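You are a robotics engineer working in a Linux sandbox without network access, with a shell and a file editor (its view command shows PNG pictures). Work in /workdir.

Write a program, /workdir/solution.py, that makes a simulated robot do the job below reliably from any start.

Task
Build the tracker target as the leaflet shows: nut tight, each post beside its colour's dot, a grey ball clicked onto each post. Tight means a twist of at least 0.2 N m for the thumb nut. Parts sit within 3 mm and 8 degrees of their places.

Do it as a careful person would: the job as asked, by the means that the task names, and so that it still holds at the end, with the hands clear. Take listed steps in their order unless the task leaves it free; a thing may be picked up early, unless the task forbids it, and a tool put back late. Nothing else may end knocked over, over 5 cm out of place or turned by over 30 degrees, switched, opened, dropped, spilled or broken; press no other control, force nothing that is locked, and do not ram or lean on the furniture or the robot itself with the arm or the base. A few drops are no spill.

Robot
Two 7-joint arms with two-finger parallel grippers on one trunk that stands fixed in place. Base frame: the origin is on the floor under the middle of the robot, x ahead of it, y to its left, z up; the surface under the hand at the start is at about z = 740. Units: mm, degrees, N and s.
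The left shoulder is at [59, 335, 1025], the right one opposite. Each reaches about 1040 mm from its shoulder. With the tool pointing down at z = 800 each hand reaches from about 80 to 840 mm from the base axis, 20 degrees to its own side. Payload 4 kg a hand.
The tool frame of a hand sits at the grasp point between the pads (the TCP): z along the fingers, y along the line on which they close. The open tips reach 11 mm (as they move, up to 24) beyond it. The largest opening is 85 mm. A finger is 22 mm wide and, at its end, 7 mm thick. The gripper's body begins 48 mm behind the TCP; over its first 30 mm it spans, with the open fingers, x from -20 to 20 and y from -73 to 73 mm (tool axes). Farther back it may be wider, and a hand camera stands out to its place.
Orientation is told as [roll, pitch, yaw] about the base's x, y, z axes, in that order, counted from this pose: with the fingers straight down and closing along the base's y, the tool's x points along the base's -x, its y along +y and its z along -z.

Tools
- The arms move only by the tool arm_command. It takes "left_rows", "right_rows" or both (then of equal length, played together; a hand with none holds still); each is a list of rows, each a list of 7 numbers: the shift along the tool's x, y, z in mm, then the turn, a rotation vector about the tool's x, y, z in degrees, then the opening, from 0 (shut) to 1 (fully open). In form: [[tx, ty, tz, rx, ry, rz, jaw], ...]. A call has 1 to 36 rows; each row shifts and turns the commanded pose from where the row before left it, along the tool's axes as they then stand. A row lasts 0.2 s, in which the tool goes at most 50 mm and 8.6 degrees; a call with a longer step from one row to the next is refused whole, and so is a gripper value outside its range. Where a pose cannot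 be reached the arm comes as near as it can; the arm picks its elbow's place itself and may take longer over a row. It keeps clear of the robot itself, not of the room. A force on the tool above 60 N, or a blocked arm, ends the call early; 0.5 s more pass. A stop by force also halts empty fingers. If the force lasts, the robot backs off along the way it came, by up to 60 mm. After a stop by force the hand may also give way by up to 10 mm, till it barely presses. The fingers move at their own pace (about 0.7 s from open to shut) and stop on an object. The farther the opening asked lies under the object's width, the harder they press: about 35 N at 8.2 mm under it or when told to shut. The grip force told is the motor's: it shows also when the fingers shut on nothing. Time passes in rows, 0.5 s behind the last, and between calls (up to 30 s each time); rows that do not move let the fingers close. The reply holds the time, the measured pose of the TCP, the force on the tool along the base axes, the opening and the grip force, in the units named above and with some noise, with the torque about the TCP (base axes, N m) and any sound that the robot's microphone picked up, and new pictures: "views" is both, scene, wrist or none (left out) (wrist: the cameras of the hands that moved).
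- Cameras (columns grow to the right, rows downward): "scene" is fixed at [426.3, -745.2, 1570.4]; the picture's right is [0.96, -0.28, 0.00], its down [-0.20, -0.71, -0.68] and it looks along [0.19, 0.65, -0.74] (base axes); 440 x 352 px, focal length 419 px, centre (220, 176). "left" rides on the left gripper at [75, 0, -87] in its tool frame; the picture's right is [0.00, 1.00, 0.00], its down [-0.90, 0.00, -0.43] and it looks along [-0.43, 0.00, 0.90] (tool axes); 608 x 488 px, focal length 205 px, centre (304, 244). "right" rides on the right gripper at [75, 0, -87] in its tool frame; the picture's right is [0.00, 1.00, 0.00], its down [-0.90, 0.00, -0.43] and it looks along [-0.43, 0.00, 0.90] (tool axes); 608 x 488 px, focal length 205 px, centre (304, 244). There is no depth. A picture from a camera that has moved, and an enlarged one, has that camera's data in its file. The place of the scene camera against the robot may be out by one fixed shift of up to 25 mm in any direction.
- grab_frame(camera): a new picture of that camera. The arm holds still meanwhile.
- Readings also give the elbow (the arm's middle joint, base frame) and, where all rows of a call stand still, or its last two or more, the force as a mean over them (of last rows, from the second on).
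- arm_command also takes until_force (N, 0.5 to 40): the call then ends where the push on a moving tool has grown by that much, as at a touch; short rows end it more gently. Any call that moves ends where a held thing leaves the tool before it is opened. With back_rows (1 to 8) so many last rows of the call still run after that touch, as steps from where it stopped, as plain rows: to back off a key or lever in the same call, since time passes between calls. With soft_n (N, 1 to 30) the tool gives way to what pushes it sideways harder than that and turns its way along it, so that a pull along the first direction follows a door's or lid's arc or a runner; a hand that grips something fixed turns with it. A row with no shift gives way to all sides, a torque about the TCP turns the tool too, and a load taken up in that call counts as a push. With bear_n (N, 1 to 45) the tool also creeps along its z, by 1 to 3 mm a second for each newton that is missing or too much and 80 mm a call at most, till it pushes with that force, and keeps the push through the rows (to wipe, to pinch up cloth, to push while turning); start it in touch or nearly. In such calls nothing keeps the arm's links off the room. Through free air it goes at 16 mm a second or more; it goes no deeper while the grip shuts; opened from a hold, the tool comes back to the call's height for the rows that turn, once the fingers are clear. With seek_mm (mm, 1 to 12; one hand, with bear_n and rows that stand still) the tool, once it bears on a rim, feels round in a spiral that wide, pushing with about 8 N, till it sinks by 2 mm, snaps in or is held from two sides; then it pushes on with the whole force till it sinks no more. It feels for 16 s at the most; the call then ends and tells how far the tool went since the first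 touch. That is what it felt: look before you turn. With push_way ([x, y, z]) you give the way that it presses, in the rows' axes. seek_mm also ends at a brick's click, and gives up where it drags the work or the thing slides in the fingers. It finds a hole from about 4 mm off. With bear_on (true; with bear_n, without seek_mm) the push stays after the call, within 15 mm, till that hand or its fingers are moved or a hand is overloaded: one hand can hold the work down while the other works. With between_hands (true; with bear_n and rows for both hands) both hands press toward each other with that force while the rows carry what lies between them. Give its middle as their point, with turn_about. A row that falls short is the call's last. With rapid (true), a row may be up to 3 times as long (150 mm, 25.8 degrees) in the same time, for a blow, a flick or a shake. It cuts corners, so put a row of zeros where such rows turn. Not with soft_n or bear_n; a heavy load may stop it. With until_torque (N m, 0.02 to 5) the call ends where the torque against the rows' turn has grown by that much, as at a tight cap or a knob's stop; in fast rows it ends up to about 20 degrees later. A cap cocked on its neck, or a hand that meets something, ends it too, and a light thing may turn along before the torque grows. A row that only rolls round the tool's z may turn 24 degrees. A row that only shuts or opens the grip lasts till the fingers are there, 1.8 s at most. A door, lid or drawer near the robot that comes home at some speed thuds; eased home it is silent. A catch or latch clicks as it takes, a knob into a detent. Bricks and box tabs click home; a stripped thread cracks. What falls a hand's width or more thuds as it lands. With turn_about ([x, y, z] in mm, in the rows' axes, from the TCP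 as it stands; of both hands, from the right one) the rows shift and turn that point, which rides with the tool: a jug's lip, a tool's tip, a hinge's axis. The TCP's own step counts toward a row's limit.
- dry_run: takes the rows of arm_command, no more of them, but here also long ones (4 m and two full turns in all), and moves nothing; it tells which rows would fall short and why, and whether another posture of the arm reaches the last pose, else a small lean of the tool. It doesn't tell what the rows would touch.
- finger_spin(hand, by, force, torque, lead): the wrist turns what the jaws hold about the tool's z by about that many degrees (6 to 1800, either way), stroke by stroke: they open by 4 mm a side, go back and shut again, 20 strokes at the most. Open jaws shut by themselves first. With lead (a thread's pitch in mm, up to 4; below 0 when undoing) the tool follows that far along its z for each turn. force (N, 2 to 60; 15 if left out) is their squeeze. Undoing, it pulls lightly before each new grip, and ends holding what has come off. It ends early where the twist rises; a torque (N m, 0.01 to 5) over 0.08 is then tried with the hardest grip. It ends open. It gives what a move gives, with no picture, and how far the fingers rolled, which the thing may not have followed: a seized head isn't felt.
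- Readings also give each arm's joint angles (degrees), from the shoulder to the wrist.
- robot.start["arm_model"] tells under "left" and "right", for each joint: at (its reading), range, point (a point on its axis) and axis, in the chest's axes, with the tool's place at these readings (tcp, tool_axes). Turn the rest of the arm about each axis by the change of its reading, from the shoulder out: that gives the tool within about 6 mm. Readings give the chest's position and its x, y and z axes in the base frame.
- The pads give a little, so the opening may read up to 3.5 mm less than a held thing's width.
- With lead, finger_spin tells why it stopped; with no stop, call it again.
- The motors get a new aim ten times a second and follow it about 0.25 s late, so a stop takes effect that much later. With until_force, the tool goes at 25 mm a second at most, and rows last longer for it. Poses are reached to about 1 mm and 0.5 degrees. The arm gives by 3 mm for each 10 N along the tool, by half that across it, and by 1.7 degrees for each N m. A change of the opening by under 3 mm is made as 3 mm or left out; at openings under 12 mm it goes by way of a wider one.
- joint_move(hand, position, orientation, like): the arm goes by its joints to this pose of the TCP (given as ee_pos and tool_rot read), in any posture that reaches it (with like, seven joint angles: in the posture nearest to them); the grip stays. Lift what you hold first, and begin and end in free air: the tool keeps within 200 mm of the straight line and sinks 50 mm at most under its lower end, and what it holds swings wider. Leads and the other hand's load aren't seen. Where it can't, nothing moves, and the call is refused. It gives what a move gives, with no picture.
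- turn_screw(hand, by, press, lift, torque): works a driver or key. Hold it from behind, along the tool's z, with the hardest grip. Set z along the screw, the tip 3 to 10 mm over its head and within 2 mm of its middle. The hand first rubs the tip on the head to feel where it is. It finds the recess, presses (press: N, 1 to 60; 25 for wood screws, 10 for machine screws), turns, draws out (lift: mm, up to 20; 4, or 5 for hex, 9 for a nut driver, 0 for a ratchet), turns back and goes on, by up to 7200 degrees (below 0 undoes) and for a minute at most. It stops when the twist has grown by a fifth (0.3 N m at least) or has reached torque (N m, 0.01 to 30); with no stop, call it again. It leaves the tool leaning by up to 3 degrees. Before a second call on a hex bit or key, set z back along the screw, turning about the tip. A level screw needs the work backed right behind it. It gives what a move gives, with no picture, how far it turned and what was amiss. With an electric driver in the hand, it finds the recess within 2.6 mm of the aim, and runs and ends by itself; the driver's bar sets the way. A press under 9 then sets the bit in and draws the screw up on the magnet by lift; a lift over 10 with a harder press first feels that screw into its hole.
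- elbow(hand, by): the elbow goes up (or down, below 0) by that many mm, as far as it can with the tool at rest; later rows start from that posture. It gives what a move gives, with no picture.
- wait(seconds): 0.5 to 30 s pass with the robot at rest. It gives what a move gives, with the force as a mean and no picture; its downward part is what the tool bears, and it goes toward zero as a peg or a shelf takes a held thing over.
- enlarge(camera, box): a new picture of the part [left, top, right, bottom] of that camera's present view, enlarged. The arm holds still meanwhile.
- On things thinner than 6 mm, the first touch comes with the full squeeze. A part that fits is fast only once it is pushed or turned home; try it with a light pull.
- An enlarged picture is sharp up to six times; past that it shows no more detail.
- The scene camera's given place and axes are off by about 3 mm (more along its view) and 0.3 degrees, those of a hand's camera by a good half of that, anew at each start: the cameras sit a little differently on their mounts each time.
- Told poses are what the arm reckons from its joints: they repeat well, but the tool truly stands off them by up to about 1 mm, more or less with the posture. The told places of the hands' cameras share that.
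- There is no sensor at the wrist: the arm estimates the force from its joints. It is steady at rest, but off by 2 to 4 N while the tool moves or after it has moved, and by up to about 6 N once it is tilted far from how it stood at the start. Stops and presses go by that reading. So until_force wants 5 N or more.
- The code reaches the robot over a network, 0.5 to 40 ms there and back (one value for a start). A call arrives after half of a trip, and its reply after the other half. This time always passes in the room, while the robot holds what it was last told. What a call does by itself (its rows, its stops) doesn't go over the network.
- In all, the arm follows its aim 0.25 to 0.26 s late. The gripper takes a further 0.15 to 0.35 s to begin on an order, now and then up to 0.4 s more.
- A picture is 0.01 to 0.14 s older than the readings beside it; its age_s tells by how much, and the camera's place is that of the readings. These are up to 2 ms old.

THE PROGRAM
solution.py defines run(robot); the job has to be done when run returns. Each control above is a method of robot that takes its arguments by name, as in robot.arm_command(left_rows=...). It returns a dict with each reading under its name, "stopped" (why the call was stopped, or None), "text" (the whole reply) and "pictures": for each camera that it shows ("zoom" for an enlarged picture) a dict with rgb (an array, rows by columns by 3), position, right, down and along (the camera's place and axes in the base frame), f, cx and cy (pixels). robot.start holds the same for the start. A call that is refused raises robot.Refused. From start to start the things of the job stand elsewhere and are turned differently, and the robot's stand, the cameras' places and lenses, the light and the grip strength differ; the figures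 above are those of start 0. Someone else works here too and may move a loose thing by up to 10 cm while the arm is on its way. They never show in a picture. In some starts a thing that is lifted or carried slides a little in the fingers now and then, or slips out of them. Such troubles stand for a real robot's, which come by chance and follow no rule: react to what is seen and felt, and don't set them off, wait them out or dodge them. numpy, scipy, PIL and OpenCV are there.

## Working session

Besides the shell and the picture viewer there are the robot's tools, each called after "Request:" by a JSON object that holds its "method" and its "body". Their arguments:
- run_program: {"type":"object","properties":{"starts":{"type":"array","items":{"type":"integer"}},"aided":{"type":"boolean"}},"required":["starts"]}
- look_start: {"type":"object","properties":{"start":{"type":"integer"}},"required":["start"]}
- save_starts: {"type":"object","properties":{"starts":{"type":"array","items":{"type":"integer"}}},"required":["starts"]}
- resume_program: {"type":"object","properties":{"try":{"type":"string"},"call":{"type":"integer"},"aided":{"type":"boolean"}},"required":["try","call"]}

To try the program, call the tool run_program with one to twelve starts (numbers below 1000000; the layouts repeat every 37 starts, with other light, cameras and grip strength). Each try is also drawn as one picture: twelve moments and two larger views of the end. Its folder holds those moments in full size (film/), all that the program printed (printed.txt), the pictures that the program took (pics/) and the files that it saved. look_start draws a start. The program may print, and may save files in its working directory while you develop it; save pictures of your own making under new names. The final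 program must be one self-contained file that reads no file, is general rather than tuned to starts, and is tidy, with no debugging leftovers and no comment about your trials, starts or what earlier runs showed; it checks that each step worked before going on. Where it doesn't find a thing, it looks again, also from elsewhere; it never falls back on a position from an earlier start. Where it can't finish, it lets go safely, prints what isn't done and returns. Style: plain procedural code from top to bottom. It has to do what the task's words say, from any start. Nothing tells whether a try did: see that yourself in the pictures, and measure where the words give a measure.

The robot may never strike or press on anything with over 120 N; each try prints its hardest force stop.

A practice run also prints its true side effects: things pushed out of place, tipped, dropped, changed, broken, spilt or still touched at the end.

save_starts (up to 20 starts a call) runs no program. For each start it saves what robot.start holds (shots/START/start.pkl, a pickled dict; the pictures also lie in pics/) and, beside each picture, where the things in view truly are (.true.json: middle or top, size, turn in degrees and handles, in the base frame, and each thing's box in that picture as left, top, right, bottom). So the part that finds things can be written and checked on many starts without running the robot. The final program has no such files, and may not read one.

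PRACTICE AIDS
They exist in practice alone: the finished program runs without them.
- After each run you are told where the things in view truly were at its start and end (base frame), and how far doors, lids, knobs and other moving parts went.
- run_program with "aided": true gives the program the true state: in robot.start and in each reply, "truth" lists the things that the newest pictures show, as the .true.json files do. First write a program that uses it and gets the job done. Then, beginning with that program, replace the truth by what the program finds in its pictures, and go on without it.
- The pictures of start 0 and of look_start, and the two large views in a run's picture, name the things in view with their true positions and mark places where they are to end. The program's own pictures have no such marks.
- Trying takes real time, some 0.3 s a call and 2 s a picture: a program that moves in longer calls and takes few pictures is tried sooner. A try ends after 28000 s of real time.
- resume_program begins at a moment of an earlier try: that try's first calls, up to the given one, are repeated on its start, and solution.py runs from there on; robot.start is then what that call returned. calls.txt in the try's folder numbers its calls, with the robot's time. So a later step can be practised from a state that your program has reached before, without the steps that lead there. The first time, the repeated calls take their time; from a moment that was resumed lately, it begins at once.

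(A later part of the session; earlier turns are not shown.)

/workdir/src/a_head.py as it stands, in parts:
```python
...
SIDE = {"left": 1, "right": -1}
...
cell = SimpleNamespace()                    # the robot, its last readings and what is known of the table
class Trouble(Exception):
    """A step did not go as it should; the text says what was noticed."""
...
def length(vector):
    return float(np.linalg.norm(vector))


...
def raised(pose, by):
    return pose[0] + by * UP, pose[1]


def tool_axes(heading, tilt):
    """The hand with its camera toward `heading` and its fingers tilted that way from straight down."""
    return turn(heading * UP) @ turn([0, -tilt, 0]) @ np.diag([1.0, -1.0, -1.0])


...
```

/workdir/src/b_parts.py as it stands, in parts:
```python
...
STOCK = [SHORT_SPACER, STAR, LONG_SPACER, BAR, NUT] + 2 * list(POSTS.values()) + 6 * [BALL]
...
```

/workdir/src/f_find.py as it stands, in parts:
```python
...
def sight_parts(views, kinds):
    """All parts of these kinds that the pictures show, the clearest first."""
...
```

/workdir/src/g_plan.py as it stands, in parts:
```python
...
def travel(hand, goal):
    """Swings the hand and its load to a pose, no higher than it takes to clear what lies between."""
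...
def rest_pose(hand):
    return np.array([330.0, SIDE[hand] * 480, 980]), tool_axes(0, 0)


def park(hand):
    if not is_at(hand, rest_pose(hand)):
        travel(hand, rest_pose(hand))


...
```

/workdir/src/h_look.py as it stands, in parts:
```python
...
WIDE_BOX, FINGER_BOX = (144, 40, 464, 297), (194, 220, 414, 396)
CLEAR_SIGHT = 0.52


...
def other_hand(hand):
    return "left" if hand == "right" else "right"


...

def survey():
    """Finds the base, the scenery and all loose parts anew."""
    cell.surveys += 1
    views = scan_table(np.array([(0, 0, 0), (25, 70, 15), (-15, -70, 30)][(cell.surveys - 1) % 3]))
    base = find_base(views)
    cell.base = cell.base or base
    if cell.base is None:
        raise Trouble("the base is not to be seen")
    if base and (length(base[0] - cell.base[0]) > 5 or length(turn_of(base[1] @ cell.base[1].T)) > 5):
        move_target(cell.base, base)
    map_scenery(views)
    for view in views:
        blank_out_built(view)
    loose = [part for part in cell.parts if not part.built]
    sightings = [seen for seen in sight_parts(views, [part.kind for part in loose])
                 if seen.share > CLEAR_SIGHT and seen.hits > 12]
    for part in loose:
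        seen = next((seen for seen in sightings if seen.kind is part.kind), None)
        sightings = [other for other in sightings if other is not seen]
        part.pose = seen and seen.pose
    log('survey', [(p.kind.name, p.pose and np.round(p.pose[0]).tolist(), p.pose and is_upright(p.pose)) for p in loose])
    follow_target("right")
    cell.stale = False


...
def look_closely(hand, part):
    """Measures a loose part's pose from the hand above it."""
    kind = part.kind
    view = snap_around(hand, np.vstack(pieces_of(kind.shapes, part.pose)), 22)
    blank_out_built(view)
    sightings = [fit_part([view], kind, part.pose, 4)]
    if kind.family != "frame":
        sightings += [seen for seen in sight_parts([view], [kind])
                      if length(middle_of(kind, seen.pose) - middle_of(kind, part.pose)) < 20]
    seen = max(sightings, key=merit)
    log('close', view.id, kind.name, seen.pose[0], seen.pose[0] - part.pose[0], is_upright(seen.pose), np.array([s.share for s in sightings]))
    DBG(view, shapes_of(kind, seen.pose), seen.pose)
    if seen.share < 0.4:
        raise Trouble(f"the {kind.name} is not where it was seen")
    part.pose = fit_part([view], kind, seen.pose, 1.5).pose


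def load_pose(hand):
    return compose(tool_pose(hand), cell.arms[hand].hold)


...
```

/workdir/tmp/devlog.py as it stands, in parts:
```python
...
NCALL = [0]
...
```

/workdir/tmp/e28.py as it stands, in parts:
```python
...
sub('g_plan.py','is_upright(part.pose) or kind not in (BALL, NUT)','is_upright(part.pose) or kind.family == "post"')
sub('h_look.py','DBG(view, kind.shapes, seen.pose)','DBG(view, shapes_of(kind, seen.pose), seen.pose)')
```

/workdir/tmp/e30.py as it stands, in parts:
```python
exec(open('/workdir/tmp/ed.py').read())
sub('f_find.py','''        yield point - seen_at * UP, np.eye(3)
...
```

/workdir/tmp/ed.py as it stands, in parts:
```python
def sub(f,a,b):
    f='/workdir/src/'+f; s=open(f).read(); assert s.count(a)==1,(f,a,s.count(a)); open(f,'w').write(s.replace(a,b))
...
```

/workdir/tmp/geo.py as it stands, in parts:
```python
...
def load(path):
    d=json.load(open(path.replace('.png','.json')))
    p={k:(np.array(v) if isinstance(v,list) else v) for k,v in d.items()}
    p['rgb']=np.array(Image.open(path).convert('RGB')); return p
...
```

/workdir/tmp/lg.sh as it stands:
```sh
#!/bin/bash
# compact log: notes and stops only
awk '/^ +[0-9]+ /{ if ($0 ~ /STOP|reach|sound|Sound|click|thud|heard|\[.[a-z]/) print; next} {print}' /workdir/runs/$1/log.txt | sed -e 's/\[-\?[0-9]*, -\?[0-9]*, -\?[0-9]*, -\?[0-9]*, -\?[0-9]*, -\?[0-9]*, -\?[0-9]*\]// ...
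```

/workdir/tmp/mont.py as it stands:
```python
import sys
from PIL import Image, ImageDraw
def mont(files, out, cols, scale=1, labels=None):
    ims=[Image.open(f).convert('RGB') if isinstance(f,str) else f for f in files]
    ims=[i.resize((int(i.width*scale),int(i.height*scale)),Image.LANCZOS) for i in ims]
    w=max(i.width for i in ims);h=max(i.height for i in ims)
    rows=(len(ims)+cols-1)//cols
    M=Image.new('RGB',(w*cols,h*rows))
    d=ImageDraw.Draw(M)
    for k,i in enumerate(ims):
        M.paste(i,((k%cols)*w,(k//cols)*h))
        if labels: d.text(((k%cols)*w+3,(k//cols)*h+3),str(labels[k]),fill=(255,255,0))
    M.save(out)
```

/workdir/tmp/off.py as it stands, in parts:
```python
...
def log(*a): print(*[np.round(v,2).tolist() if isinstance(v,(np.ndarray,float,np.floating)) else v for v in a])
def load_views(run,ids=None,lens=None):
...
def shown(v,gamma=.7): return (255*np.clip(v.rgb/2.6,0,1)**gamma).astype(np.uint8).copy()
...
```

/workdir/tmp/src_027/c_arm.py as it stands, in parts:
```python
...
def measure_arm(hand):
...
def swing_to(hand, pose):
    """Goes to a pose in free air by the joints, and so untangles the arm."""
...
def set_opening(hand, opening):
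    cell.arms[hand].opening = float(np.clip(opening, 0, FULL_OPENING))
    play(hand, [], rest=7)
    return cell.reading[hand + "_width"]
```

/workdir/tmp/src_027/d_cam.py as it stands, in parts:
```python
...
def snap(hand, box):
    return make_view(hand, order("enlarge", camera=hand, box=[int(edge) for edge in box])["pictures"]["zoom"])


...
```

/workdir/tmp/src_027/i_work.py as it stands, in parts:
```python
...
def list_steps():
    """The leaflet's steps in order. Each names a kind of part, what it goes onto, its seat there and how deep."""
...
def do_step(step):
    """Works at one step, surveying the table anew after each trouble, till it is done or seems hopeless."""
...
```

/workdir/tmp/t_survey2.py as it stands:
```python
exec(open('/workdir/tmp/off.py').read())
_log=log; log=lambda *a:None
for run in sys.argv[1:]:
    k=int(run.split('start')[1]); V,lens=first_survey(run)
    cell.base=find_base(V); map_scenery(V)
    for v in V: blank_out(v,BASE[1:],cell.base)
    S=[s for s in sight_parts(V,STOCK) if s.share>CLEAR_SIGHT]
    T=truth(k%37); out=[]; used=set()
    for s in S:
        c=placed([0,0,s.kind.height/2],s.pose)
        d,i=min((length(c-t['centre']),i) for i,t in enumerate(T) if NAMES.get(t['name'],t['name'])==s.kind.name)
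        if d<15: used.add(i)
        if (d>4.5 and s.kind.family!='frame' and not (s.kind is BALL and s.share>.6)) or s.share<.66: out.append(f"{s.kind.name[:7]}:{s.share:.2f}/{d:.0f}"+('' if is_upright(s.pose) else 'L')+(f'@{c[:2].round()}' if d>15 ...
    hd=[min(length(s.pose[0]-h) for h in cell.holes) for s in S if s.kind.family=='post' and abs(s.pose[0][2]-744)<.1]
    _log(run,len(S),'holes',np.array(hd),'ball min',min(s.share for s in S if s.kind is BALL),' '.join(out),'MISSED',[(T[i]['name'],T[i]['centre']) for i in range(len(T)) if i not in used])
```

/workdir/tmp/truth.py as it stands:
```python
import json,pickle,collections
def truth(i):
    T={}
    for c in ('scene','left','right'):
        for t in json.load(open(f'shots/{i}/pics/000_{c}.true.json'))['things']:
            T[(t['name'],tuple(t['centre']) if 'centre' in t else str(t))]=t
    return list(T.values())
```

Request:
{"method": "run_program", "body": {"starts": [4,6,10,24], "aided": true}}

```text
start 4: the program ran to its end; ended at 1414 s after 514 calls; force stops 0; side effects: none; picture: runs/028_start4/film.png
truly, at the start (base frame, mm): short spacer middle [435.0, 161.0, 750.0], turned -177.0 degrees; four-armed star middle [743.0, 302.0, 748.0], turned -78.0 degrees; long spacer middle [445.0, 48.0, 755.0], turned 145.0 degrees; two-armed bar middle [729.0, -31.0, 748.0], turned -172.0 degrees; long post middle [587.0, 355.0, 784.0], turned -90.0 degrees; medium post middle [533.0, 305.0, 774.0], turned -90.0 degrees; short post middle [625.0, 168.0, 760.0], turned 62.0 degrees; medium post middle [587.0, 305.0, 774.0], turned -90.0 degrees; long post middle [587.0, 255.0, 784.0], turned -90.0 degrees; short post middle [533.0, 415.0, 760.0], turned 48.0 degrees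; thumb nut middle [669.0, -157.0, 747.0], turned -6.0 degrees; marker ball middle [427.0, -170.0, 752.0], turned 28.0 degrees; marker ball middle [381.0, -237.0, 752.0], turned 120.0 degrees; marker ball middle [423.0, -364.0, 752.0], turned -57.0 degrees; marker ball middle [653.0, -203.0, 752.0], turned 145.0 degrees; marker ball middle [563.0, -288.0, 760.0], turned 80.0 degrees
truly, at the end (base frame, mm): short spacer middle [502.0, -13.0, 750.0], turned -35.0 degrees; four-armed star middle [501.0, 49.0, 760.0], turned -79.0 degrees; long spacer middle [449.0, -72.0, 755.0], turned -21.0 degrees; two-armed bar middle [487.0, -282.0, 748.0], turned 1.0 degrees; long post middle [587.0, 355.0, 784.0], turned -90.0 degrees; medium post middle [533.0, 305.0, 774.0], turned -90.0 degrees; short post middle [625.0, 168.0, 760.0], turned 62.0 degrees; medium post middle [587.0, 305.0, 774.0], turned -90.0 degrees; long post middle [587.0, 255.0, 784.0], turned -90.0 degrees; short post middle [533.0, 415.0, 760.0], turned 48.0 degrees; thumb nut middle [561.0, -145.0, 752.0], turned -65.0 degrees; marker ball middle [427.0, -170.0, 752.0], turned 28.0 degrees; marker ball middle [381.0, -237.0, 752.0], turned 120.0 degrees; marker ball middle [423.0, -364.0, 752.0], turned -57.0 degrees; marker ball middle [653.0, -203.0, 752.0], turned 145.0 degrees; marker ball middle [563.0, -288.0, 760.0], turned 80.0 degrees
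short spacer on the stem: neither hand can get at the short spacer
short spacer on the stem: no short spacer is to be seen
short spacer on the stem: neither hand can get at the short spacer
short spacer on the stem: neither hand can get at the short spacer
short spacer on the stem: no short spacer is to be seen
short spacer on the stem: neither hand can get at the short spacer
short spacer on the stem: neither hand can get at the short spacer
short spacer on the stem: neither hand can get at the short spacer
short spacer on the stem: neither hand can get at the short spacer
short spacer on the stem: neither hand can get at the short spacer
short spacer on the stem: no short spacer is to be seen
short spacer on the stem: neither hand can get at the short spacer
failed short spacer on the stem

start 6: the program ran to its end; ended at 1449 s after 515 calls; force stops 0; side effects: none; picture: runs/028_start6/film.png
truly, at the start (base frame, mm): short spacer middle [524.0, 213.0, 750.0], turned -25.0 degrees; four-armed star middle [783.0, 264.0, 748.0], turned -83.0 degrees; long spacer middle [790.0, 133.0, 755.0], turned -2.0 degrees; two-armed bar middle [837.0, -273.0, 748.0], turned 116.0 degrees; long post middle [687.0, 305.0, 784.0], turned -90.0 degrees; medium post middle [633.0, 255.0, 774.0], turned -90.0 degrees; short post middle [542.0, 120.0, 760.0], turned 122.0 degrees; medium post middle [687.0, 255.0, 774.0], turned -90.0 degrees; long post middle [687.0, 205.0, 784.0], turned -90.0 degrees; short post middle [595.0, 271.0, 760.0], turned -126.0 degrees; thumb nut middle [533.0, -207.0, 747.0], turned 97.0 degrees; marker ball middle [465.0, -260.0, 752.0], turned -163.0 degrees; marker ball middle [425.0, -247.0, 752.0], turned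 -82.0 degrees; marker ball middle [575.0, -298.0, 752.0], turned 72.0 degrees; marker ball middle [687.0, -295.0, 760.0], turned -90.0 degrees; marker ball middle [644.0, -308.0, 760.0], turned -18.0 degrees
truly, at the end (base frame, mm): short spacer middle [567.0, 19.0, 750.0], turned -67.0 degrees; four-armed star middle [602.0, 1.0, 760.0], turned -86.0 degrees; long spacer middle [505.0, -31.0, 750.0], turned -127.0 degrees; two-armed bar middle [610.0, -330.0, 756.0], turned 108.0 degrees; long post middle [687.0, 305.0, 784.0], turned -90.0 degrees; medium post middle [633.0, 255.0, 774.0], turned -90.0 degrees; short post middle [542.0, 120.0, 760.0], turned 122.0 degrees; medium post middle [687.0, 255.0, 774.0], turned -90.0 degrees; long post middle [687.0, 205.0, 784.0], turned -90.0 degrees; short post middle [595.0, 271.0, 760.0], turned -126.0 degrees; thumb nut middle [540.0, -166.0, 747.0], turned 66.0 degrees; marker ball middle [465.0, -260.0, 752.0], turned -163.0 degrees; marker ball middle [425.0, -247.0, 752.0], turned -82.0 degrees; marker ball middle [575.0, -298.0, 752.0], turned 72.0 degrees; marker ball middle [687.0, -295.0, 760.0], turned -90.0 degrees; marker ball middle [643.0, -302.0, 760.0], turned -23.0 degrees
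short spacer on the stem: neither hand can get at the short spacer
short spacer on the stem: neither hand can get at the short spacer
short spacer on the stem: neither hand can get at the short spacer
short spacer on the stem: neither hand can get at the short spacer
short spacer on the stem: neither hand can get at the short spacer
short spacer on the stem: neither hand can get at the short spacer
short spacer on the stem: neither hand can get at the short spacer
short spacer on the stem: neither hand can get at the short spacer
short spacer on the stem: neither hand can get at the short spacer
short spacer on the stem: neither hand can get at the short spacer
short spacer on the stem: neither hand can get at the short spacer
short spacer on the stem: neither hand can get at the short spacer
failed short spacer on the stem

start 10: the program ran to its end; ended at 967 s after 344 calls; force stops 0; side effects: none; picture: runs/028_start10/film.png
truly, at the start (base frame, mm): short spacer middle [551.0, 28.0, 750.0], turned 153.0 degrees; four-armed star middle [755.0, 73.0, 748.0], turned -81.0 degrees; long spacer middle [480.0, -16.0, 755.0], turned 124.0 degrees; two-armed bar middle [758.0, -262.0, 748.0], turned 80.0 degrees; long post middle [637.0, 205.0, 784.0], turned -90.0 degrees; medium post middle [583.0, 155.0, 774.0], turned -90.0 degrees; short post middle [494.0, 105.0, 760.0], turned 141.0 degrees; medium post middle [637.0, 155.0, 774.0], turned -90.0 degrees; long post middle [637.0, 105.0, 784.0], turned -90.0 degrees; short post middle [502.0, 281.0, 760.0], turned -163.0 degrees; thumb nut middle [648.0, -276.0, 747.0], turned -162.0 degrees; marker ball middle [493.0, -320.0, 752.0], turned -125.0 degrees; marker ball middle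 [626.0, -460.0, 760.0], turned 28.0 degrees; marker ball middle [583.0, -495.0, 760.0], turned -90.0 degrees; marker ball middle [589.0, -288.0, 752.0], turned 141.0 degrees; marker ball middle [694.0, -350.0, 752.0], turned -142.0 degrees
truly, at the end (base frame, mm): short spacer middle [625.0, -144.0, 766.0], turned -82.0 degrees; four-armed star middle [626.0, -143.0, 784.0], turned -90.0 degrees; long spacer middle [624.0, -144.0, 807.0], turned -53.0 degrees; two-armed bar middle [627.0, -144.0, 830.0], turned -91.0 degrees; long post middle [637.0, 205.0, 784.0], turned -90.0 degrees; medium post middle [583.0, 155.0, 774.0], turned -90.0 degrees; short post middle [494.0, 105.0, 760.0], turned 141.0 degrees; medium post middle [637.0, 155.0, 774.0], turned -90.0 degrees; long post middle [637.0, 105.0, 784.0], turned -90.0 degrees; short post middle [502.0, 281.0, 760.0], turned -163.0 degrees; thumb nut middle [624.0, -144.0, 845.0], turned -170.0 degrees; marker ball middle [493.0, -320.0, 752.0], turned -125.0 degrees; marker ball middle [658.0, -463.0, 756.0], turned -47.0 degrees; marker ball middle [583.0, -495.0, 760.0], turned -90.0 degrees; marker ball middle [589.0, -288.0, 752.0], turned 141.0 degrees; marker ball middle [694.0, -350.0, 752.0], turned -142.0 degrees

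start 24: the program ran to its end; ended at 1506 s after 560 calls; force stops 0; side effects: none; picture: runs/028_start24/film.png
truly, at the start (base frame, mm): short spacer middle [712.0, 66.0, 750.0], turned -79.0 degrees; four-armed star middle [726.0, 254.0, 748.0], turned 20.0 degrees; long spacer middle [627.0, -96.0, 755.0], turned -39.0 degrees; two-armed bar middle [453.0, -69.0, 748.0], turned -177.0 degrees; long post middle [587.0, 355.0, 784.0], turned -90.0 degrees; medium post middle [533.0, 305.0, 774.0], turned -90.0 degrees; short post middle [401.0, 264.0, 760.0], turned 42.0 degrees; medium post middle [587.0, 305.0, 774.0], turned -90.0 degrees; long post middle [587.0, 255.0, 784.0], turned -90.0 degrees; short post middle [381.0, 356.0, 760.0], turned 150.0 degrees; thumb nut middle [701.0, 21.0, 747.0], turned -13.0 degrees; marker ball middle [476.0, -186.0, 752.0], turned 32.0 degrees; marker ball middle [456.0, -332.0, 752.0], turned 135.0 degrees; marker ball middle [476.0, -419.0, 752.0], turned -162.0 degrees; marker ball middle [587.0, -245.0, 760.0], turned -90.0 degrees; marker ball middle [515.0, -310.0, 760.0], turned 122.0 degrees
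truly, at the end (base frame, mm): short spacer middle [485.0, 42.0, 750.0], turned 163.0 degrees; four-armed star middle [496.0, 47.0, 768.0], turned 20.0 degrees; long spacer middle [556.0, -148.0, 750.0], turned -68.0 degrees; two-armed bar middle [490.0, -299.0, 756.0], turned -65.0 degrees; long post middle [587.0, 355.0, 784.0], turned -90.0 degrees; medium post middle [533.0, 305.0, 774.0], turned -90.0 degrees; short post middle [401.0, 264.0, 760.0], turned 42.0 degrees; medium post middle [587.0, 305.0, 774.0], turned -90.0 degrees; long post middle [587.0, 255.0, 784.0], turned -90.0 degrees; short post middle [381.0, 356.0, 760.0], turned 150.0 degrees; marker ball middle [476.0, -186.0, 752.0], turned 32.0 degrees; marker ball middle [437.0, -339.0, 749.0], turned 114.0 degrees; marker ball middle [476.0, -419.0, 752.0], turned -162.0 degrees; marker ball middle [587.0, -245.0, 760.0], turned -90.0 degrees; marker ball middle [450.0, -322.0, 748.0], turned 86.0 degrees; marker ball middle [587.0, -345.0, 760.0], turned -90.0 degrees
short spacer on the stem: no short spacer is to be seen
short spacer on the stem: no short spacer is to be seen
short spacer on the stem: no short spacer is to be seen
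short spacer on the stem: no short spacer is to be seen
short spacer on the stem: no short spacer is to be seen
short spacer on the stem: no short spacer is to be seen
short spacer on the stem: no short spacer is to be seen
short spacer on the stem: no short spacer is to be seen
short spacer on the stem: no short spacer is to be seen
short spacer on the stem: no short spacer is to be seen
short spacer on the stem: no short spacer is to be seen
short spacer on the stem: no short spacer is to be seen
failed short spacer on the stem
```

```bash
cd /workdir; tmp/lg.sh 028_start10 170 | awk '/DROPPED star/{f=1} f' | grep -v -E "^ +search|^over|^grip|^twist" | cut -c1-150 | head -70; grep ^survey runs/028_start10/log.txt | tail -1 | cut -c1-330
```

```text
DROPPED star [549.93 -104.71 740]
base 0.87
PLAN short spacer on the stem [449.05 20.92 740] right 1.82 45 35 True [624.93 -144.71 756]
close 148 short spacer [449.33 19.69 740] [0.28 -1.23 0] True [0.54 0.53]
load 158 short spacer 0.8 [0.3 -0.2 1.12] [-0 -0.06 -0]
measure 159 0.91 47.97 [-0.35 -0.8 0] [0 0 -0]
  163 arm_c r 371.4 [617.4 -149.5 783.4] 30 35.1 F [-2.6 1.3 3.5] w 20.4 28.3  u12 ["STOP:touch"]
down [0.74 0.29 0.78]
measure 167 0.53 75.09 [0.7 0.51 0] [0 0 0]
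PLAN star on the stem [550.37 -103.13 751.64] right 0 31.26 5 True [624.93 -144.71 776]
close 170 star [550.15 -104.63 751.8] [-0.23 -1.5 0.16] True [0.76]
load 177 star 0.92 [0.01 -0.2 0.39] [-0 -0.02 0.04]
measure 178 0.82 54.79 [-0.13 -0.72 0] [0 0 0]
  185 arm_c r 406.6 [625.6 -144.9 808.2] 22.2 5 F [-1.5 0 1.5] w 28.3 28.1  u12 ["STOP:touch"]
down [0.32 -0.02 0.25]
measure 189 0.94 376.34 [0.01 -0.17 0] [0 0 -0.15]
PLAN long spacer on the stem [533.34 -175.71 751] right 5.19 16.95 0 False [447.5 -282.99 751]
close 192 long spacer [533.48 -176.06 751] [0.14 -0.35 0] False [0.76 0.78]
load 200 long spacer 0.59 [-0.51 1.21 -2.75] [-0 -2.02 -0]
  202 arm_c r 465.8 [435.5 -262.5 765] -60.2 1.9 F [-0.9 0.3 1.9] w 20.4 27.4  u5 ["STOP:touch"]
PLAN long spacer on the stem [447.5 -282.99 751] left 2.45 -60 60 False [450 330 740]
close 211 long spacer [448.25 -285.1 751] [0.75 -2.11 0] False [0.66 0.62]
load 226 long spacer 0.66 [-1.49 -0.58 -1.12] [-0 -0.68 -0]
  230 arm_c l 530.6 [462.5 330.6 779.9] 0 -29.3 F [1.2 -0.2 2.9] w 20.4 27.8  u5 ["STOP:touch"]
PLAN long spacer on the stem [450 330 740] left 0.9 45 15 True [624.93 -144.71 792]
close 238 long spacer [452.34 330.3 740] [2.34 0.3 0] True [0.96 0.96]
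load 246 long spacer 0.62 [-0.39 0.24 0.26] [-0 -0.78 -0]
measure 247 0.96 105.06 [-0.72 0.04 0] [0 0 0.05]
  250 arm_c l 588.3 [623.5 -140.5 831.4] -75.3 15.9 F [0.1 -1.4 3.3] w 20.4 27.9  u12 ["STOP:touch"]
down [-0.03 0.34 0.4]
measure 254 0.65 92.7 [0.3 0.59 0] [0 0 0]
PLAN bar on the stem [559.14 -439.5 748.87] right 0.98 270.39 5 True [624.93 -144.71 822]
close 260 bar [560.51 -439.43 750.45] [1.37 0.07 1.58] True [0.41]
load 270 bar 0.49 [1.96 0.24 -1.43] [0.03 4.14 -0.36]
measure 271 0.96 109.63 [1.04 -2.22 0] [0 0 0.23]
  274 arm_c r 645 [624.7 -145 862.5] 114.1 1 F [0.8 -0.5 -0.2] w 28.8 27.8  u12 ["STOP:touch"]
down [1.2 1.11 6.94]
RETRY
load 277 bar 0.78 [-0.14 -2.49 1.6] [0.08 8.34 -0.93]
measure 278 0.91 115.16 [0.46 -2.17 0] [0 0 0.38]
  282 arm_c r 656.7 [622.2 -140.3 853.5] 113 -7.4 F [2.1 2 0.8] w 28.8 28.1  u12 ["STOP:touch"]
down [0.19 1.03 0.31]
measure 286 0.89 230.44 [-0.21 0.5 0] [0 0 0.02]
PLAN thumb nut tight [496.95 -86.53 740] right 0.01 15 0 True [624.93 -144.71 838]
close 289 thumb nut [497.14 -87.54 740] [0.19 -1.01 0] True [0.88 0.88]
load 297 thumb nut 0.77 [-0.23 -0.29 0.11] [-0 -0.94 -0]
measure 298 0.81 142.01 [-0.97 -0.14 0] [0 0 0]
  303 arm_c r 691.2 [624 -145 871.1] 14.7 0.9 F [0 -0.1 0.6] w 25.2 27.8  u7 ["STOP:touch"]
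down [-0.02 -0.36 6.01]
  304 finge r 754 [624 -144.4 870.1] -164.9 -0.8 F [-1.6 -0.9 0.8] w 38.4 0  {'by': 1500 'force': 15 'torque': 0.2 'lead': 0.75} ['fingers rolled: 900
  305 finge r 813.8 [623.8 -144.6 868.4] -165.4 -0.1 F [-2 -1.2 -0.6] w 37.2 0.1  {'by': 1500 'force': 15 'torque': 0.2 'lead': 0.75} ['fingers rolled
  306 finge r 867.3 [624.2 -144.6 866.7] -138.3 0.2 F [-1 0.4 0.7] w 36.8 0  {'by': 1500 'force': 15 'torque': 0.2 'lead': 0.75} ['STOP:the twist at t
  329 arm_c r 936.3 [624.3 -144.6 866.7] 31.5 -0.1 F [1.6 0.4 -0.7] w 23.9 27.6  {'until_torque': 0.2} ['STOP:stopped in row 5 (right hand): the torqu
  333 arm_c r 944.4 [624.6 -144.7 867.1] 32.1 -0.2 F [-0.1 -0.5 -0.3] w 23.9 27.9  {'until_torque': 0.2} ['STOP:stopped in row 5 (right hand): the tor
measure 338 0.76 78.65 [0.02 -0.22 0] [0 0 0]
measure 340 0.96 386.21 [-0.33 0.4 0] [0 0 0.17]
target [0 0 0] [0 0 0.17]
measure 342 0.94 198.86 [-0.81 0.57 0] [0 0 -0.97]
survey [('short spacer', [449.0, 21.0, 740.0], np.True_), ('star', [550.0, -103.0, 752.0], np.True_), ('long spacer', [533.0, -176.0, 751.0], np.False_), ('bar', [559.0, -440.0, 749.0], np.True_), ('thumb nut', [497.0, -87.0, 740.0], np.True_), ('red post', [501.0, 281.0, 740.0], np.True_), ('blue post', [637.0, 156.0, 744.0], n
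```

View /workdir/runs/028_start10/film.png

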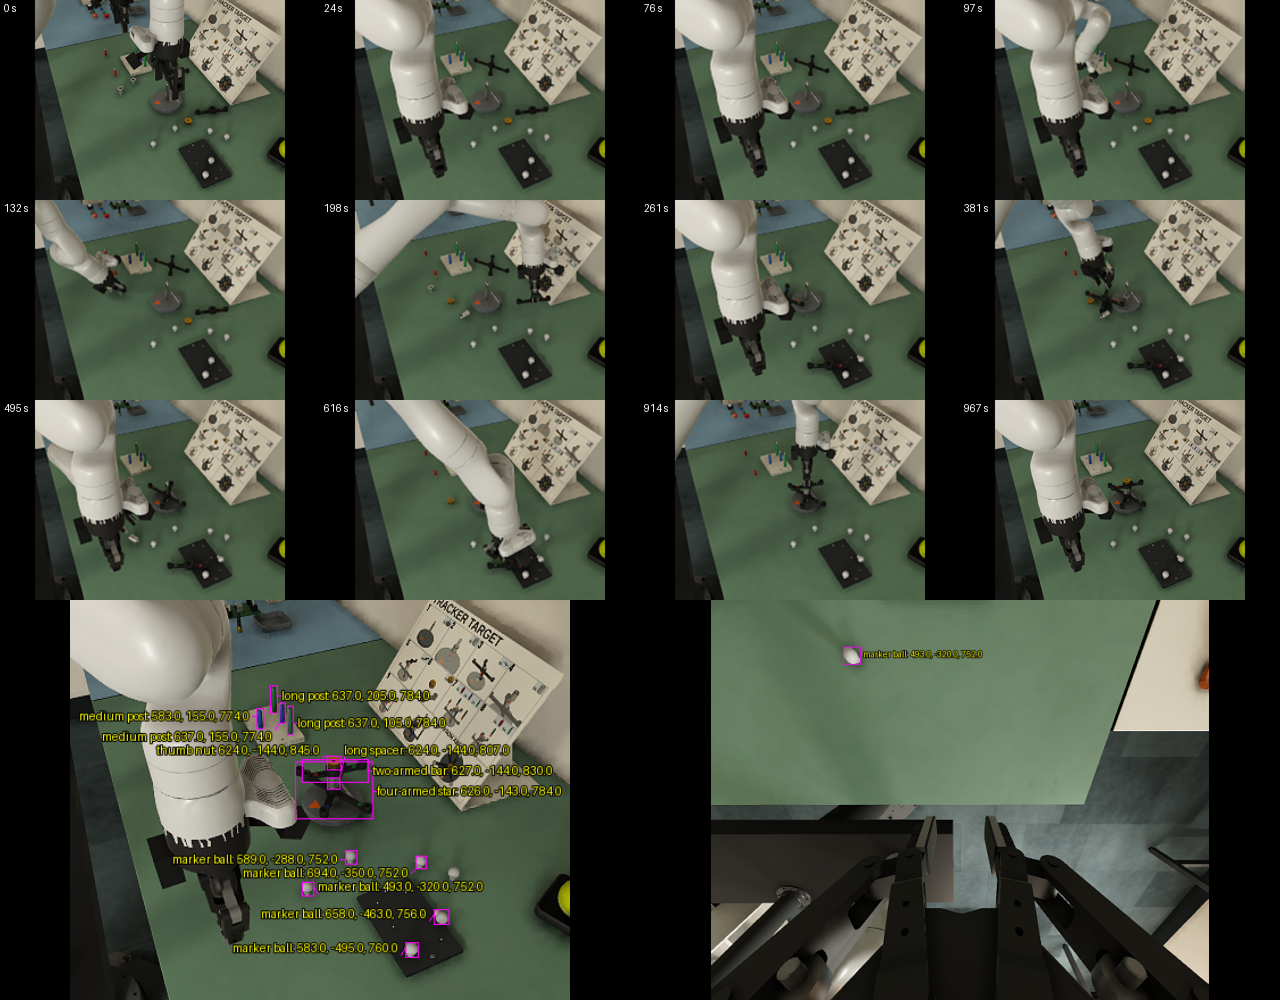

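```bash
cd /workdir; cat > tmp/e31.py <<'E'
exec(open('/workdir/tmp/ed.py').read())
sub('h_look.py','''CLEAR_SIGHT = 0.52
''','')
sub('h_look.py','''    sightings = [seen for seen in sight_parts(views, [part.kind for part in loose])
                 if seen.share > CLEAR_SIGHT and seen.hits > 12]
''','''    sightings = [seen for seen in sight_parts(views, [part.kind for part in loose]) if is_clear(seen, 0.52)]
''')
sub('h_look.py','    if seen.share < 0.4:\n        raise Trouble(f"the {kind.name} is not where','    if not is_clear(seen, 0.4):\n        raise Trouble(f"the {kind.name} is not where')
sub('h_look.py','''def survey():''','''def is_clear(sighting, share):
    """Whether so much of a part's outline was seen; a frame is vouched for by its dots, and needs less."""
    return sighting.hits > 12 and sighting.share > share * (0.7 if sighting.kind.family == "frame" else 1)


def survey():''')
E
python tmp/e31.py; sed -i 's/if s.share>CLEAR_SIGHT/if is_clear(s,.52)/' tmp/t_survey2.py
cat > tmp/slip.py <<'E'

SALT = 0
SLIP = [None]; DROPPED = set(); RNG = []
_hover, _play, _choose = hover_near, play, choose_move
def hover_near(hand, step, seat):
    if not RNG: RNG.append(np.random.default_rng(int(abs(cell.robot.start['left_ee_pos'][0]) * 10) + SALT))
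    if id(step) not in DROPPED:
        DROPPED.add(id(step))
        if RNG[0].random() < (0.35 if step.kind.family in ('post', 'ball') else 0.8): SLIP[0] = RNG[0].uniform(0, 340)
    _hover(hand, step, seat)
def play(hand, poses, *a, **k):
    if SLIP[0] is None or len(poses) < 3: return _play(hand, poses, *a, **k)
    arm = cell.arms[hand]; d, SLIP[0] = SLIP[0], None
    cum = np.cumsum([length(q[0] - p[0]) for p, q in zip([arm.aim] + poses, poses)])
    n = int(np.searchsorted(cum, d if d < cum[-1] else d % cum[-1]))
    if n: _play(hand, poses[:n], rest=0)
    log('SLIP', arm.load.kind.name, load_pose(hand)[0], 'base', cell.base[0], round(d), round(cum[-1]))
    arm.opening = arm.load.kind.width + 8
    _play(hand, poses[n:n + 3], rest=3)
    _play(hand, [raised(arm.aim, 30)], rest=1)
    set_opening(hand, 0)
    return dict(stopped=None)
class GiveUp(Exception): pass
FAILS = [0]
def choose_move(step):
    try: m = _choose(step)
    except Trouble as t:
        FAILS[0] += 1
        if FAILS[0] >= 3: FAILS[0] = 0; log('TROUBLE', t); raise GiveUp(str(t))
        raise
    FAILS[0] = 0
    return m
def run(robot):
    cell.robot, cell.reading = robot, robot.start
    cell.arms = {hand: measure_arm(hand) for hand in SIDE}
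    cell.parts = [SimpleNamespace(kind=kind, pose=None, built=False) for kind in STOCK]
    cell.base, cell.floor, cell.surveys, cell.stale = None, None, 0, True
    steps = list_steps()
    for hand in SIDE: swing_to(hand, rest_pose(hand))
    import io, contextlib
    for i, step in enumerate(steps):
        if step.onto and not step.onto.part: continue
        try:
            with contextlib.redirect_stdout(io.StringIO()): ok = do_step(step)
        except GiveUp as g: ok = False
        if not ok:
            log('GAVEUP', step.name, NCALL[0]); print('gave up', step.name)
            h = 'left' if step.kind.family == 'post' else 'right'
            park(other_hand(h)); cell.arms[h].opening = 85; travel(h, (cell.base[0] + [-110, SIDE[h] * 100, 200], tool_axes(0, 5))); snap(h, (64, 30, 544, 415))
            if i < 5: break
    for hand in SIDE: park(hand)
E
tmp/mk.sh tmp/slip.py
```

```text
1531 solution.py
```

Request:
{"method": "run_program", "body": {"starts": [12,14,15,17,18,19], "aided": true}}

```text
start 12: the program ran to its end; ended at 1333 s after 526 calls; force stops 0; side effects: none; picture: runs/029_start12/film.png
truly, at the start (base frame, mm): short spacer middle [451.0, 33.0, 750.0], turned -61.0 degrees; four-armed star middle [791.0, 354.0, 748.0], turned 135.0 degrees; long spacer middle [518.0, 3.0, 755.0], turned 79.0 degrees; two-armed bar middle [742.0, 31.0, 748.0], turned 19.0 degrees; long post middle [637.0, 355.0, 784.0], turned -90.0 degrees; medium post middle [583.0, 305.0, 774.0], turned -90.0 degrees; short post middle [747.0, 146.0, 760.0], turned -12.0 degrees; medium post middle [637.0, 305.0, 774.0], turned -90.0 degrees; long post middle [637.0, 255.0, 784.0], turned -90.0 degrees; short post middle [428.0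, 194.0, 760.0], turned 166.0 degrees; thumb nut middle [658.0, -121.0, 747.0], turned 109.0 degrees; marker ball middle [491.0, -66.0, 752.0], turned 172.0 degrees; marker ball middle [583.0, -295.0, 760.0], turned -90.0 degrees; marker ball middle [613.0, -368.0, 760.0], turned -163.0 degrees; marker ball middle [637.0, -245.0, 760.0], turned -90.0 degrees; marker ball middle [727.0, -141.0, 752.0], turned 38.0 degrees
truly, at the end (base frame, mm): short spacer middle [625.0, 6.0, 766.0], turned 157.0 degrees; four-armed star middle [627.0, 7.0, 784.0], turned -83.0 degrees; long spacer middle [625.0, 5.0, 807.0], turned 94.0 degrees; two-armed bar middle [628.0, 5.0, 830.0], turned -86.0 degrees; long post middle [637.0, 355.0, 784.0], turned -90.0 degrees; medium post middle [583.0, 305.0, 774.0], turned -90.0 degrees; short post middle [747.0, 146.0, 760.0], turned -12.0 degrees; medium post middle [637.0, 305.0, 774.0], turned -90.0 degrees; long post middle [637.0, 255.0, 784.0], turned -90.0 degrees; short post middle [428.0, 194.0, 760.0], turned 166.0 degrees; thumb nut middle [633.0, -46.0, 763.0], turned 88.0 degrees; marker ball middle [491.0, -66.0, 752.0], turned 172.0 degrees; marker ball middle [583.0, -295.0, 760.0], turned -90.0 degrees; marker ball middle [613.0, -368.0, 760.0], turned -163.0 degrees; marker ball middle [637.0, -245.0, 760.0], turned -90.0 degrees; marker ball middle [727.0, -141.0, 752.0], turned 38.0 degrees
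gave up thumb nut tight

start 14: the program ran to its end; ended at 1950 s after 836 calls; force stops 0; side effects: none; picture: runs/029_start14/film.png
truly, at the start (base frame, mm): short spacer middle [475.0, -94.0, 750.0], turned 143.0 degrees; four-armed star middle [762.0, 84.0, 748.0], turned -92.0 degrees; long spacer middle [728.0, -341.0, 755.0], turned -108.0 degrees; two-armed bar middle [477.0, -211.0, 748.0], turned 3.0 degrees; long post middle [637.0, 205.0, 784.0], turned -90.0 degrees; medium post middle [583.0, 155.0, 774.0], turned -90.0 degrees; short post middle [525.0, -33.0, 760.0], turned -132.0 degrees; medium post middle [637.0, 155.0, 774.0], turned -90.0 degrees; long post middle [637.0, 105.0, 784.0], turned -90.0 degrees; short post middle [451.0, 231.0, 760.0], turned 83.0 degrees; thumb nut middle [743.0, -141.0, 747.0], turned -92.0 degrees; marker ball middle [624.0, -418.0, 760.0], turned 165.0 degrees; marker ball middle [490.0, -502.0, 752.0], turned -107.0 degrees; marker ball middle [497.0, -417.0, 752.0], turned -156.0 degrees; marker ball middle [667.0, -300.0, 752.0], turned 43.0 degrees; marker ball middle [724.0, -381.0, 752.0], turned 172.0 degrees
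truly, at the end (base frame, mm): short spacer middle [625.0, -145.0, 766.0], turned 156.0 degrees; four-armed star middle [627.0, -143.0, 784.0], turned -92.0 degrees; long spacer middle [625.0, -144.0, 807.0], turned -159.0 degrees; two-armed bar middle [628.0, -145.0, 830.0], turned -93.0 degrees; long post middle [656.0, -220.0, 820.0], turned -122.0 degrees; medium post middle [580.0, -193.0, 810.0], turned -123.0 degrees; short post middle [573.0, -135.0, 846.0], turned -136.0 degrees; medium post middle [673.0, -91.0, 810.0], turned 52.0 degrees; long post middle [682.0, -153.0, 866.0], turned -123.0 degrees; short post middle [592.0, -65.0, 800.0], turned 52.0 degrees; thumb nut middle [625.0, -144.0, 845.0], turned -125.0 degrees; marker ball middle [656.0, -220.0, 867.0], turned -167.0 degrees; marker ball middle [673.0, -91.0, 847.0], turned -50.0 degrees; marker ball middle [573.0, -135.0, 873.0], turned -75.0 degrees; marker ball middle [592.0, -65.0, 827.0], turned 42.0 degrees; marker ball middle [580.0, -193.0, 847.0], turned -176.0 degrees

start 15: the program ran to its end; ended at 774 s after 321 calls; force stops 0; side effects: none; picture: runs/029_start15/film.png
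truly, at the start (base frame, mm): short spacer middle [497.0, 239.0, 750.0], turned -91.0 degrees; four-armed star middle [831.0, 200.0, 748.0], turned 33.0 degrees; long spacer middle [723.0, -148.0, 755.0], turned -80.0 degrees; two-armed bar middle [559.0, -224.0, 748.0], turned 59.0 degrees; long post middle [637.0, 255.0, 784.0], turned -90.0 degrees; medium post middle [583.0, 205.0, 774.0], turned -90.0 degrees; short post middle [541.0, 93.0, 760.0], turned -31.0 degrees; medium post middle [637.0, 205.0, 774.0], turned -90.0 degrees; long post middle [637.0, 155.0, 784.0], turned -90.0 degrees; short post middle [532.0, 222.0, 760.0], turned -8.0 degrees; thumb nut middle [808.0, -272.0, 747.0], turned 18.0 degrees; marker ball middle [583.0, -345.0, 760.0], turned -90.0 degrees; marker ball middle [583.0, -395.0, 760.0], turned -90.0 degrees; marker ball middle [572.0, -437.0, 760.0], turned -2.0 degrees; marker ball middle [637.0, -345.0, 760.0], turned -90.0 degrees; marker ball middle [711.0, -433.0, 752.0], turned 172.0 degrees
truly, at the end (base frame, mm): short spacer middle [625.0, -94.0, 766.0], turned -105.0 degrees; four-armed star middle [627.0, -93.0, 784.0], turned -90.0 degrees; long spacer middle [625.0, -95.0, 807.0], turned -112.0 degrees; two-armed bar middle [626.0, -63.0, 788.0], turned 86.0 degrees; long post middle [637.0, 255.0, 784.0], turned -90.0 degrees; medium post middle [583.0, 205.0, 774.0], turned -90.0 degrees; short post middle [541.0, 93.0, 760.0], turned -31.0 degrees; medium post middle [637.0, 205.0, 774.0], turned -90.0 degrees; long post middle [637.0, 155.0, 784.0], turned -90.0 degrees; short post middle [532.0, 222.0, 760.0], turned -8.0 degrees; thumb nut middle [808.0, -272.0, 747.0], turned 18.0 degrees; marker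 ball middle [583.0, -345.0, 760.0], turned -90.0 degrees; marker ball middle [583.0, -395.0, 760.0], turned -90.0 degrees; marker ball middle [572.0, -437.0, 760.0], turned -2.0 degrees; marker ball middle [637.0, -345.0, 760.0], turned -90.0 degrees; marker ball middle [711.0, -433.0, 752.0], turned 172.0 degrees
gave up bar on the stem

start 17: the program ran to its end; ended at 2909 s after 1176 calls; force stops 0; side effects: none; picture: runs/029_start17/film.png
truly, at the start (base frame, mm): short spacer middle [713.0, 332.0, 750.0], turned 80.0 degrees; four-armed star middle [763.0, 204.0, 748.0], turned -85.0 degrees; long spacer middle [470.0, -545.0, 755.0], turned 67.0 degrees; two-armed bar middle [399.0, -114.0, 748.0], turned 50.0 degrees; long post middle [587.0, 255.0, 784.0], turned -90.0 degrees; medium post middle [533.0, 205.0, 774.0], turned -90.0 degrees; short post middle [426.0, -18.0, 760.0], turned 178.0 degrees; medium post middle [587.0, 205.0, 774.0], turned -90.0 degrees; long post middle [587.0, 155.0, 784.0], turned -90.0 degrees; short post middle [561.0, 325.0, 760.0], turned -89.0 degrees; thumb nut middle [504.0, -226.0, 747.0], turned 7.0 degrees; marker ball middle [450.0, -314.0, 752.0], turned 61.0 degrees; marker ball middle [548.0, -264.0, 752.0], turned -177.0 degrees; marker ball middle [405.0, -409.0, 752.0], turned -55.0 degrees; marker ball middle [632.0, -193.0, 752.0], turned 134.0 degrees; marker ball middle [628.0, -292.0, 752.0], turned -147.0 degrees
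truly, at the end (base frame, mm): short spacer middle [576.0, -95.0, 766.0], turned 82.0 degrees; four-armed star middle [577.0, -93.0, 784.0], turned -91.0 degrees; long spacer middle [575.0, -95.0, 807.0], turned 7.0 degrees; two-armed bar middle [578.0, -95.0, 830.0], turned -90.0 degrees; long post middle [609.0, -169.0, 820.0], turned -121.0 degrees; medium post middle [532.0, -145.0, 810.0], turned -120.0 degrees; short post middle [539.0, -17.0, 800.0], turned -168.0 degrees; medium post middle [622.0, -40.0, 810.0], turned 10.0 degrees; long post middle [633.0, -100.0, 866.0], turned -105.0 degrees; short post middle [524.0, -88.0, 846.0], turned 132.0 degrees; thumb nut middle [575.0, -95.0, 845.0], turned -12.0 degrees; marker ball middle [609.0, -169.0, 867.0], turned 75.0 degrees; marker ball middle [622.0, -40.0, 847.0], turned -148.0 degrees; marker ball middle [590.0, -177.0, 752.0], turned -50.0 degrees; marker ball middle [632.0, -193.0, 752.0], turned 134.0 degrees; marker ball middle [532.0, -145.0, 847.0], turned -117.0 degrees
gave up ball on the red post on the bar
gave up ball on the green post on the bar

start 18: the program ran to its end; ended at 885 s after 349 calls; force stops 0; side effects: none; picture: runs/029_start18/film.png
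truly, at the start (base frame, mm): short spacer middle [557.0, 125.0, 750.0], turned -23.0 degrees; four-armed star middle [816.0, 109.0, 748.0], turned -88.0 degrees; long spacer middle [825.0, -31.0, 755.0], turned 92.0 degrees; two-armed bar middle [822.0, -284.0, 748.0], turned -86.0 degrees; long post middle [687.0, 305.0, 784.0], turned -90.0 degrees; medium post middle [633.0, 255.0, 774.0], turned -90.0 degrees; short post middle [616.0, 164.0, 760.0], turned -48.0 degrees; medium post middle [687.0, 255.0, 774.0], turned -90.0 degrees; long post middle [687.0, 205.0, 784.0], turned -90.0 degrees; short post middle [454.0, 285.0, 760.0], turned 8.0 degrees; thumb nut middle [726.0, -152.0, 747.0], turned 163.0 degrees; marker ball middle [556.0, -217.0, 752.0], turned -71.0 degrees; marker ball middle [633.0, -345.0, 760.0], turned -90.0 degrees; marker ball middle [577.0, -327.0, 752.0], turned 79.0 degrees; marker ball middle [587.0, -168.0, 752.0], turned -122.0 degrees; marker ball middle [657.0, -384.0, 760.0], turned -35.0 degrees
truly, at the end (base frame, mm): short spacer middle [676.0, -45.0, 766.0], turned -9.0 degrees; four-armed star middle [677.0, -43.0, 784.0], turned -90.0 degrees; long spacer middle [821.0, -55.0, 750.0], turned -175.0 degrees; two-armed bar middle [822.0, -284.0, 748.0], turned -86.0 degrees; long post middle [687.0, 305.0, 784.0], turned -90.0 degrees; medium post middle [633.0, 255.0, 774.0], turned -90.0 degrees; short post middle [616.0, 164.0, 760.0], turned -48.0 degrees; medium post middle [687.0, 255.0, 774.0], turned -90.0 degrees; long post middle [687.0, 205.0, 784.0], turned -90.0 degrees; short post middle [454.0, 285.0, 760.0], turned 8.0 degrees; thumb nut middle [726.0, -152.0, 747.0], turned 163.0 degrees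; marker ball middle [556.0, -217.0, 752.0], turned -71.0 degrees; marker ball middle [633.0, -345.0, 760.0], turned -90.0 degrees; marker ball middle [577.0, -327.0, 752.0], turned 79.0 degrees; marker ball middle [587.0, -168.0, 752.0], turned -122.0 degrees; marker ball middle [657.0, -384.0, 760.0], turned -35.0 degrees
gave up long spacer on the stem

start 19: the program ran to its end; ended at 1183 s after 445 calls; force stops 0; side effects: none; picture: runs/029_start19/film.png
truly, at the start (base frame, mm): short spacer middle [607.0, 74.0, 750.0], turned -99.0 degrees; four-armed star middle [859.0, 274.0, 748.0], turned -87.0 degrees; long spacer middle [773.0, 63.0, 755.0], turned -124.0 degrees; two-armed bar middle [805.0, -347.0, 748.0], turned 96.0 degrees; long post middle [687.0, 305.0, 784.0], turned -90.0 degrees; medium post middle [633.0, 255.0, 774.0], turned -90.0 degrees; short post middle [536.0, 204.0, 760.0], turned -21.0 degrees; medium post middle [687.0, 255.0, 774.0], turned -90.0 degrees; long post middle [687.0, 205.0, 784.0], turned -90.0 degrees; short post middle [568.0, 323.0, 760.0], turned -38.0 degrees; thumb nut middle [713.0, -223.0, 747.0], turned 127.0 degrees; marker ball middle [533.0, -245.0, 752.0], turned -47.0 degrees; marker ball middle [537.0, -307.0, 752.0], turned 110.0 degrees; marker ball middle [668.0, -482.0, 752.0], turned -12.0 degrees; marker ball middle [655.0, -282.0, 760.0], turned 0.0 degrees; marker ball middle [694.0, -345.0, 760.0], turned 75.0 degrees
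truly, at the end (base frame, mm): short spacer middle [640.0, -28.0, 766.0], turned -21.0 degrees; four-armed star middle [859.0, 274.0, 748.0], turned -87.0 degrees; long spacer middle [773.0, 63.0, 755.0], turned -124.0 degrees; two-armed bar middle [805.0, -347.0, 748.0], turned 96.0 degrees; long post middle [687.0, 305.0, 784.0], turned -90.0 degrees; medium post middle [633.0, 255.0, 774.0], turned -90.0 degrees; short post middle [536.0, 204.0, 760.0], turned -21.0 degrees; medium post middle [687.0, 255.0, 774.0], turned -90.0 degrees; long post middle [687.0, 205.0, 784.0], turned -90.0 degrees; short post middle [568.0, 323.0, 760.0], turned -38.0 degrees; thumb nut middle [713.0, -223.0, 747.0], turned 127.0 degrees; marker ball middle [533.0, -245.0, 752.0], turned -47.0 degrees; marker ball middle [537.0, -307.0, 752.0], turned 110.0 degrees; marker ball middle [668.0, -482.0, 752.0], turned -12.0 degrees; marker ball middle [655.0, -282.0, 760.0], turned 0.0 degrees; marker ball middle [694.0, -345.0, 760.0], turned 75.0 degrees
gave up short spacer on the stem
```

```bash
cd /workdir; for r in 12 14 15 17 18 19; do echo "== $r"; grep -E "^(SLIP|TROUBLE|GAVEUP|RETRY)" runs/029_start$r/log.txt | grep -v "no longer between" | sed -e 's/\.[0-9]*//g' -e 's/base.*\]//' | uniq -c | cut -c5-100; done
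cat > tmp/t_g.py <<'E'
exec(open('/workdir/tmp/off.py').read())
ims=[];lab=[]
for run in sys.argv[1:]:
    G=[int(l.split()[-1]) for l in open(f'/workdir/runs/{run}/log.txt') if l.startswith('GAVEUP')]
    D=[d['id'] for d in pickle.load(open(f'/workdir/runs/{run}/views.pkl','rb'))]
    for g in G[:1]:
        i=min(d for d in D if d>g); v=load_views(run,[i])[0]; ims.append(Image.fromarray(shown(v,.6)).crop((90,0,520,345))); lab.append(f'{run[-2:]}:{i}')
mont(ims,'/workdir/tmp/a.png',3,1,lab)
E
python tmp/t_g.py 029_start{12,15,17,18,19}
```

```text
== 12
  1 SLIP short spacer [461, 32, 804]  19 189
  1 TROUBLE neither hand can get at the short spacer
  1 SLIP star [769, 330, 933]  164 656
  1 SLIP bar [724, 2, 846]  140 265
  1 TROUBLE neither hand can get at the bar
  1 SLIP thumb nut [632, -54, 850]  106 157
  3 TROUBLE neither hand can get at the thumb nut
  1 GAVEUP thumb nut tight 522
== 14
  1 SLIP star [754, 72, 800]  317 292
  1 SLIP thumb nut [732, -144, 898]  107 255
  1 SLIP blue post [635, 155, 821]  40 457
  1 SLIP ball [703, -248, 865]  339 568
  1 SLIP ball [553, -259, 855]  187 308
  1 TROUBLE the fingers closed to 0 mm instead of on the ball
== 15
  1 SLIP star [832, 198, 923]  133 599
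  1 SLIP long spacer [679, -123, 841]  72 161
  1 SLIP bar [614, -90, 865]  188 202
  3 TROUBLE no bar is to be seen
  1 GAVEUP bar on the stem 318
== 17
  1 SLIP short spacer [663, 85, 834]  253 450
  1 SLIP star [624, -27, 864]  335 424
  1 SLIP long spacer [536, -439, 816]  140 476
  1 TROUBLE the fingers closed to 0 mm instead of on the bar
  1 SLIP bar [399, -38, 803]  20 212
  1 SLIP red post [568, 148, 841]  220 387
  1 SLIP blue post [589, 152, 840]  80 461
  1 SLIP blue post [558, 192, 825]  196 428
  1 SLIP ball [582, -201, 871]  294 324
  3 TROUBLE neither hand can get at the ball
  1 GAVEUP ball on the red post on the bar 1098
  3 TROUBLE neither hand can get at the ball
  1 GAVEUP ball on the green post on the bar 1173
== 18
  1 SLIP short spacer [628, 38, 837]  128 216
  1 SLIP long spacer [823, -31, 798]  198 191
  5 TROUBLE neither hand can get at the long spacer
  1 GAVEUP long spacer on the stem 345
== 19
  1 SLIP short spacer [641, 4, 844]  107 151
  1 TROUBLE no short spacer is to be seen
  1 TROUBLE the short spacer is not where it was seen
  2 TROUBLE no short spacer is to be seen
  1 TROUBLE the short spacer is not where it was seen
  2 TROUBLE no short spacer is to be seen
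  1 TROUBLE the short spacer is not where it was seen
  2 TROUBLE no short spacer is to be seen
  1 TROUBLE the short spacer is not where it was seen
  1 GAVEUP short spacer on the stem 438
```

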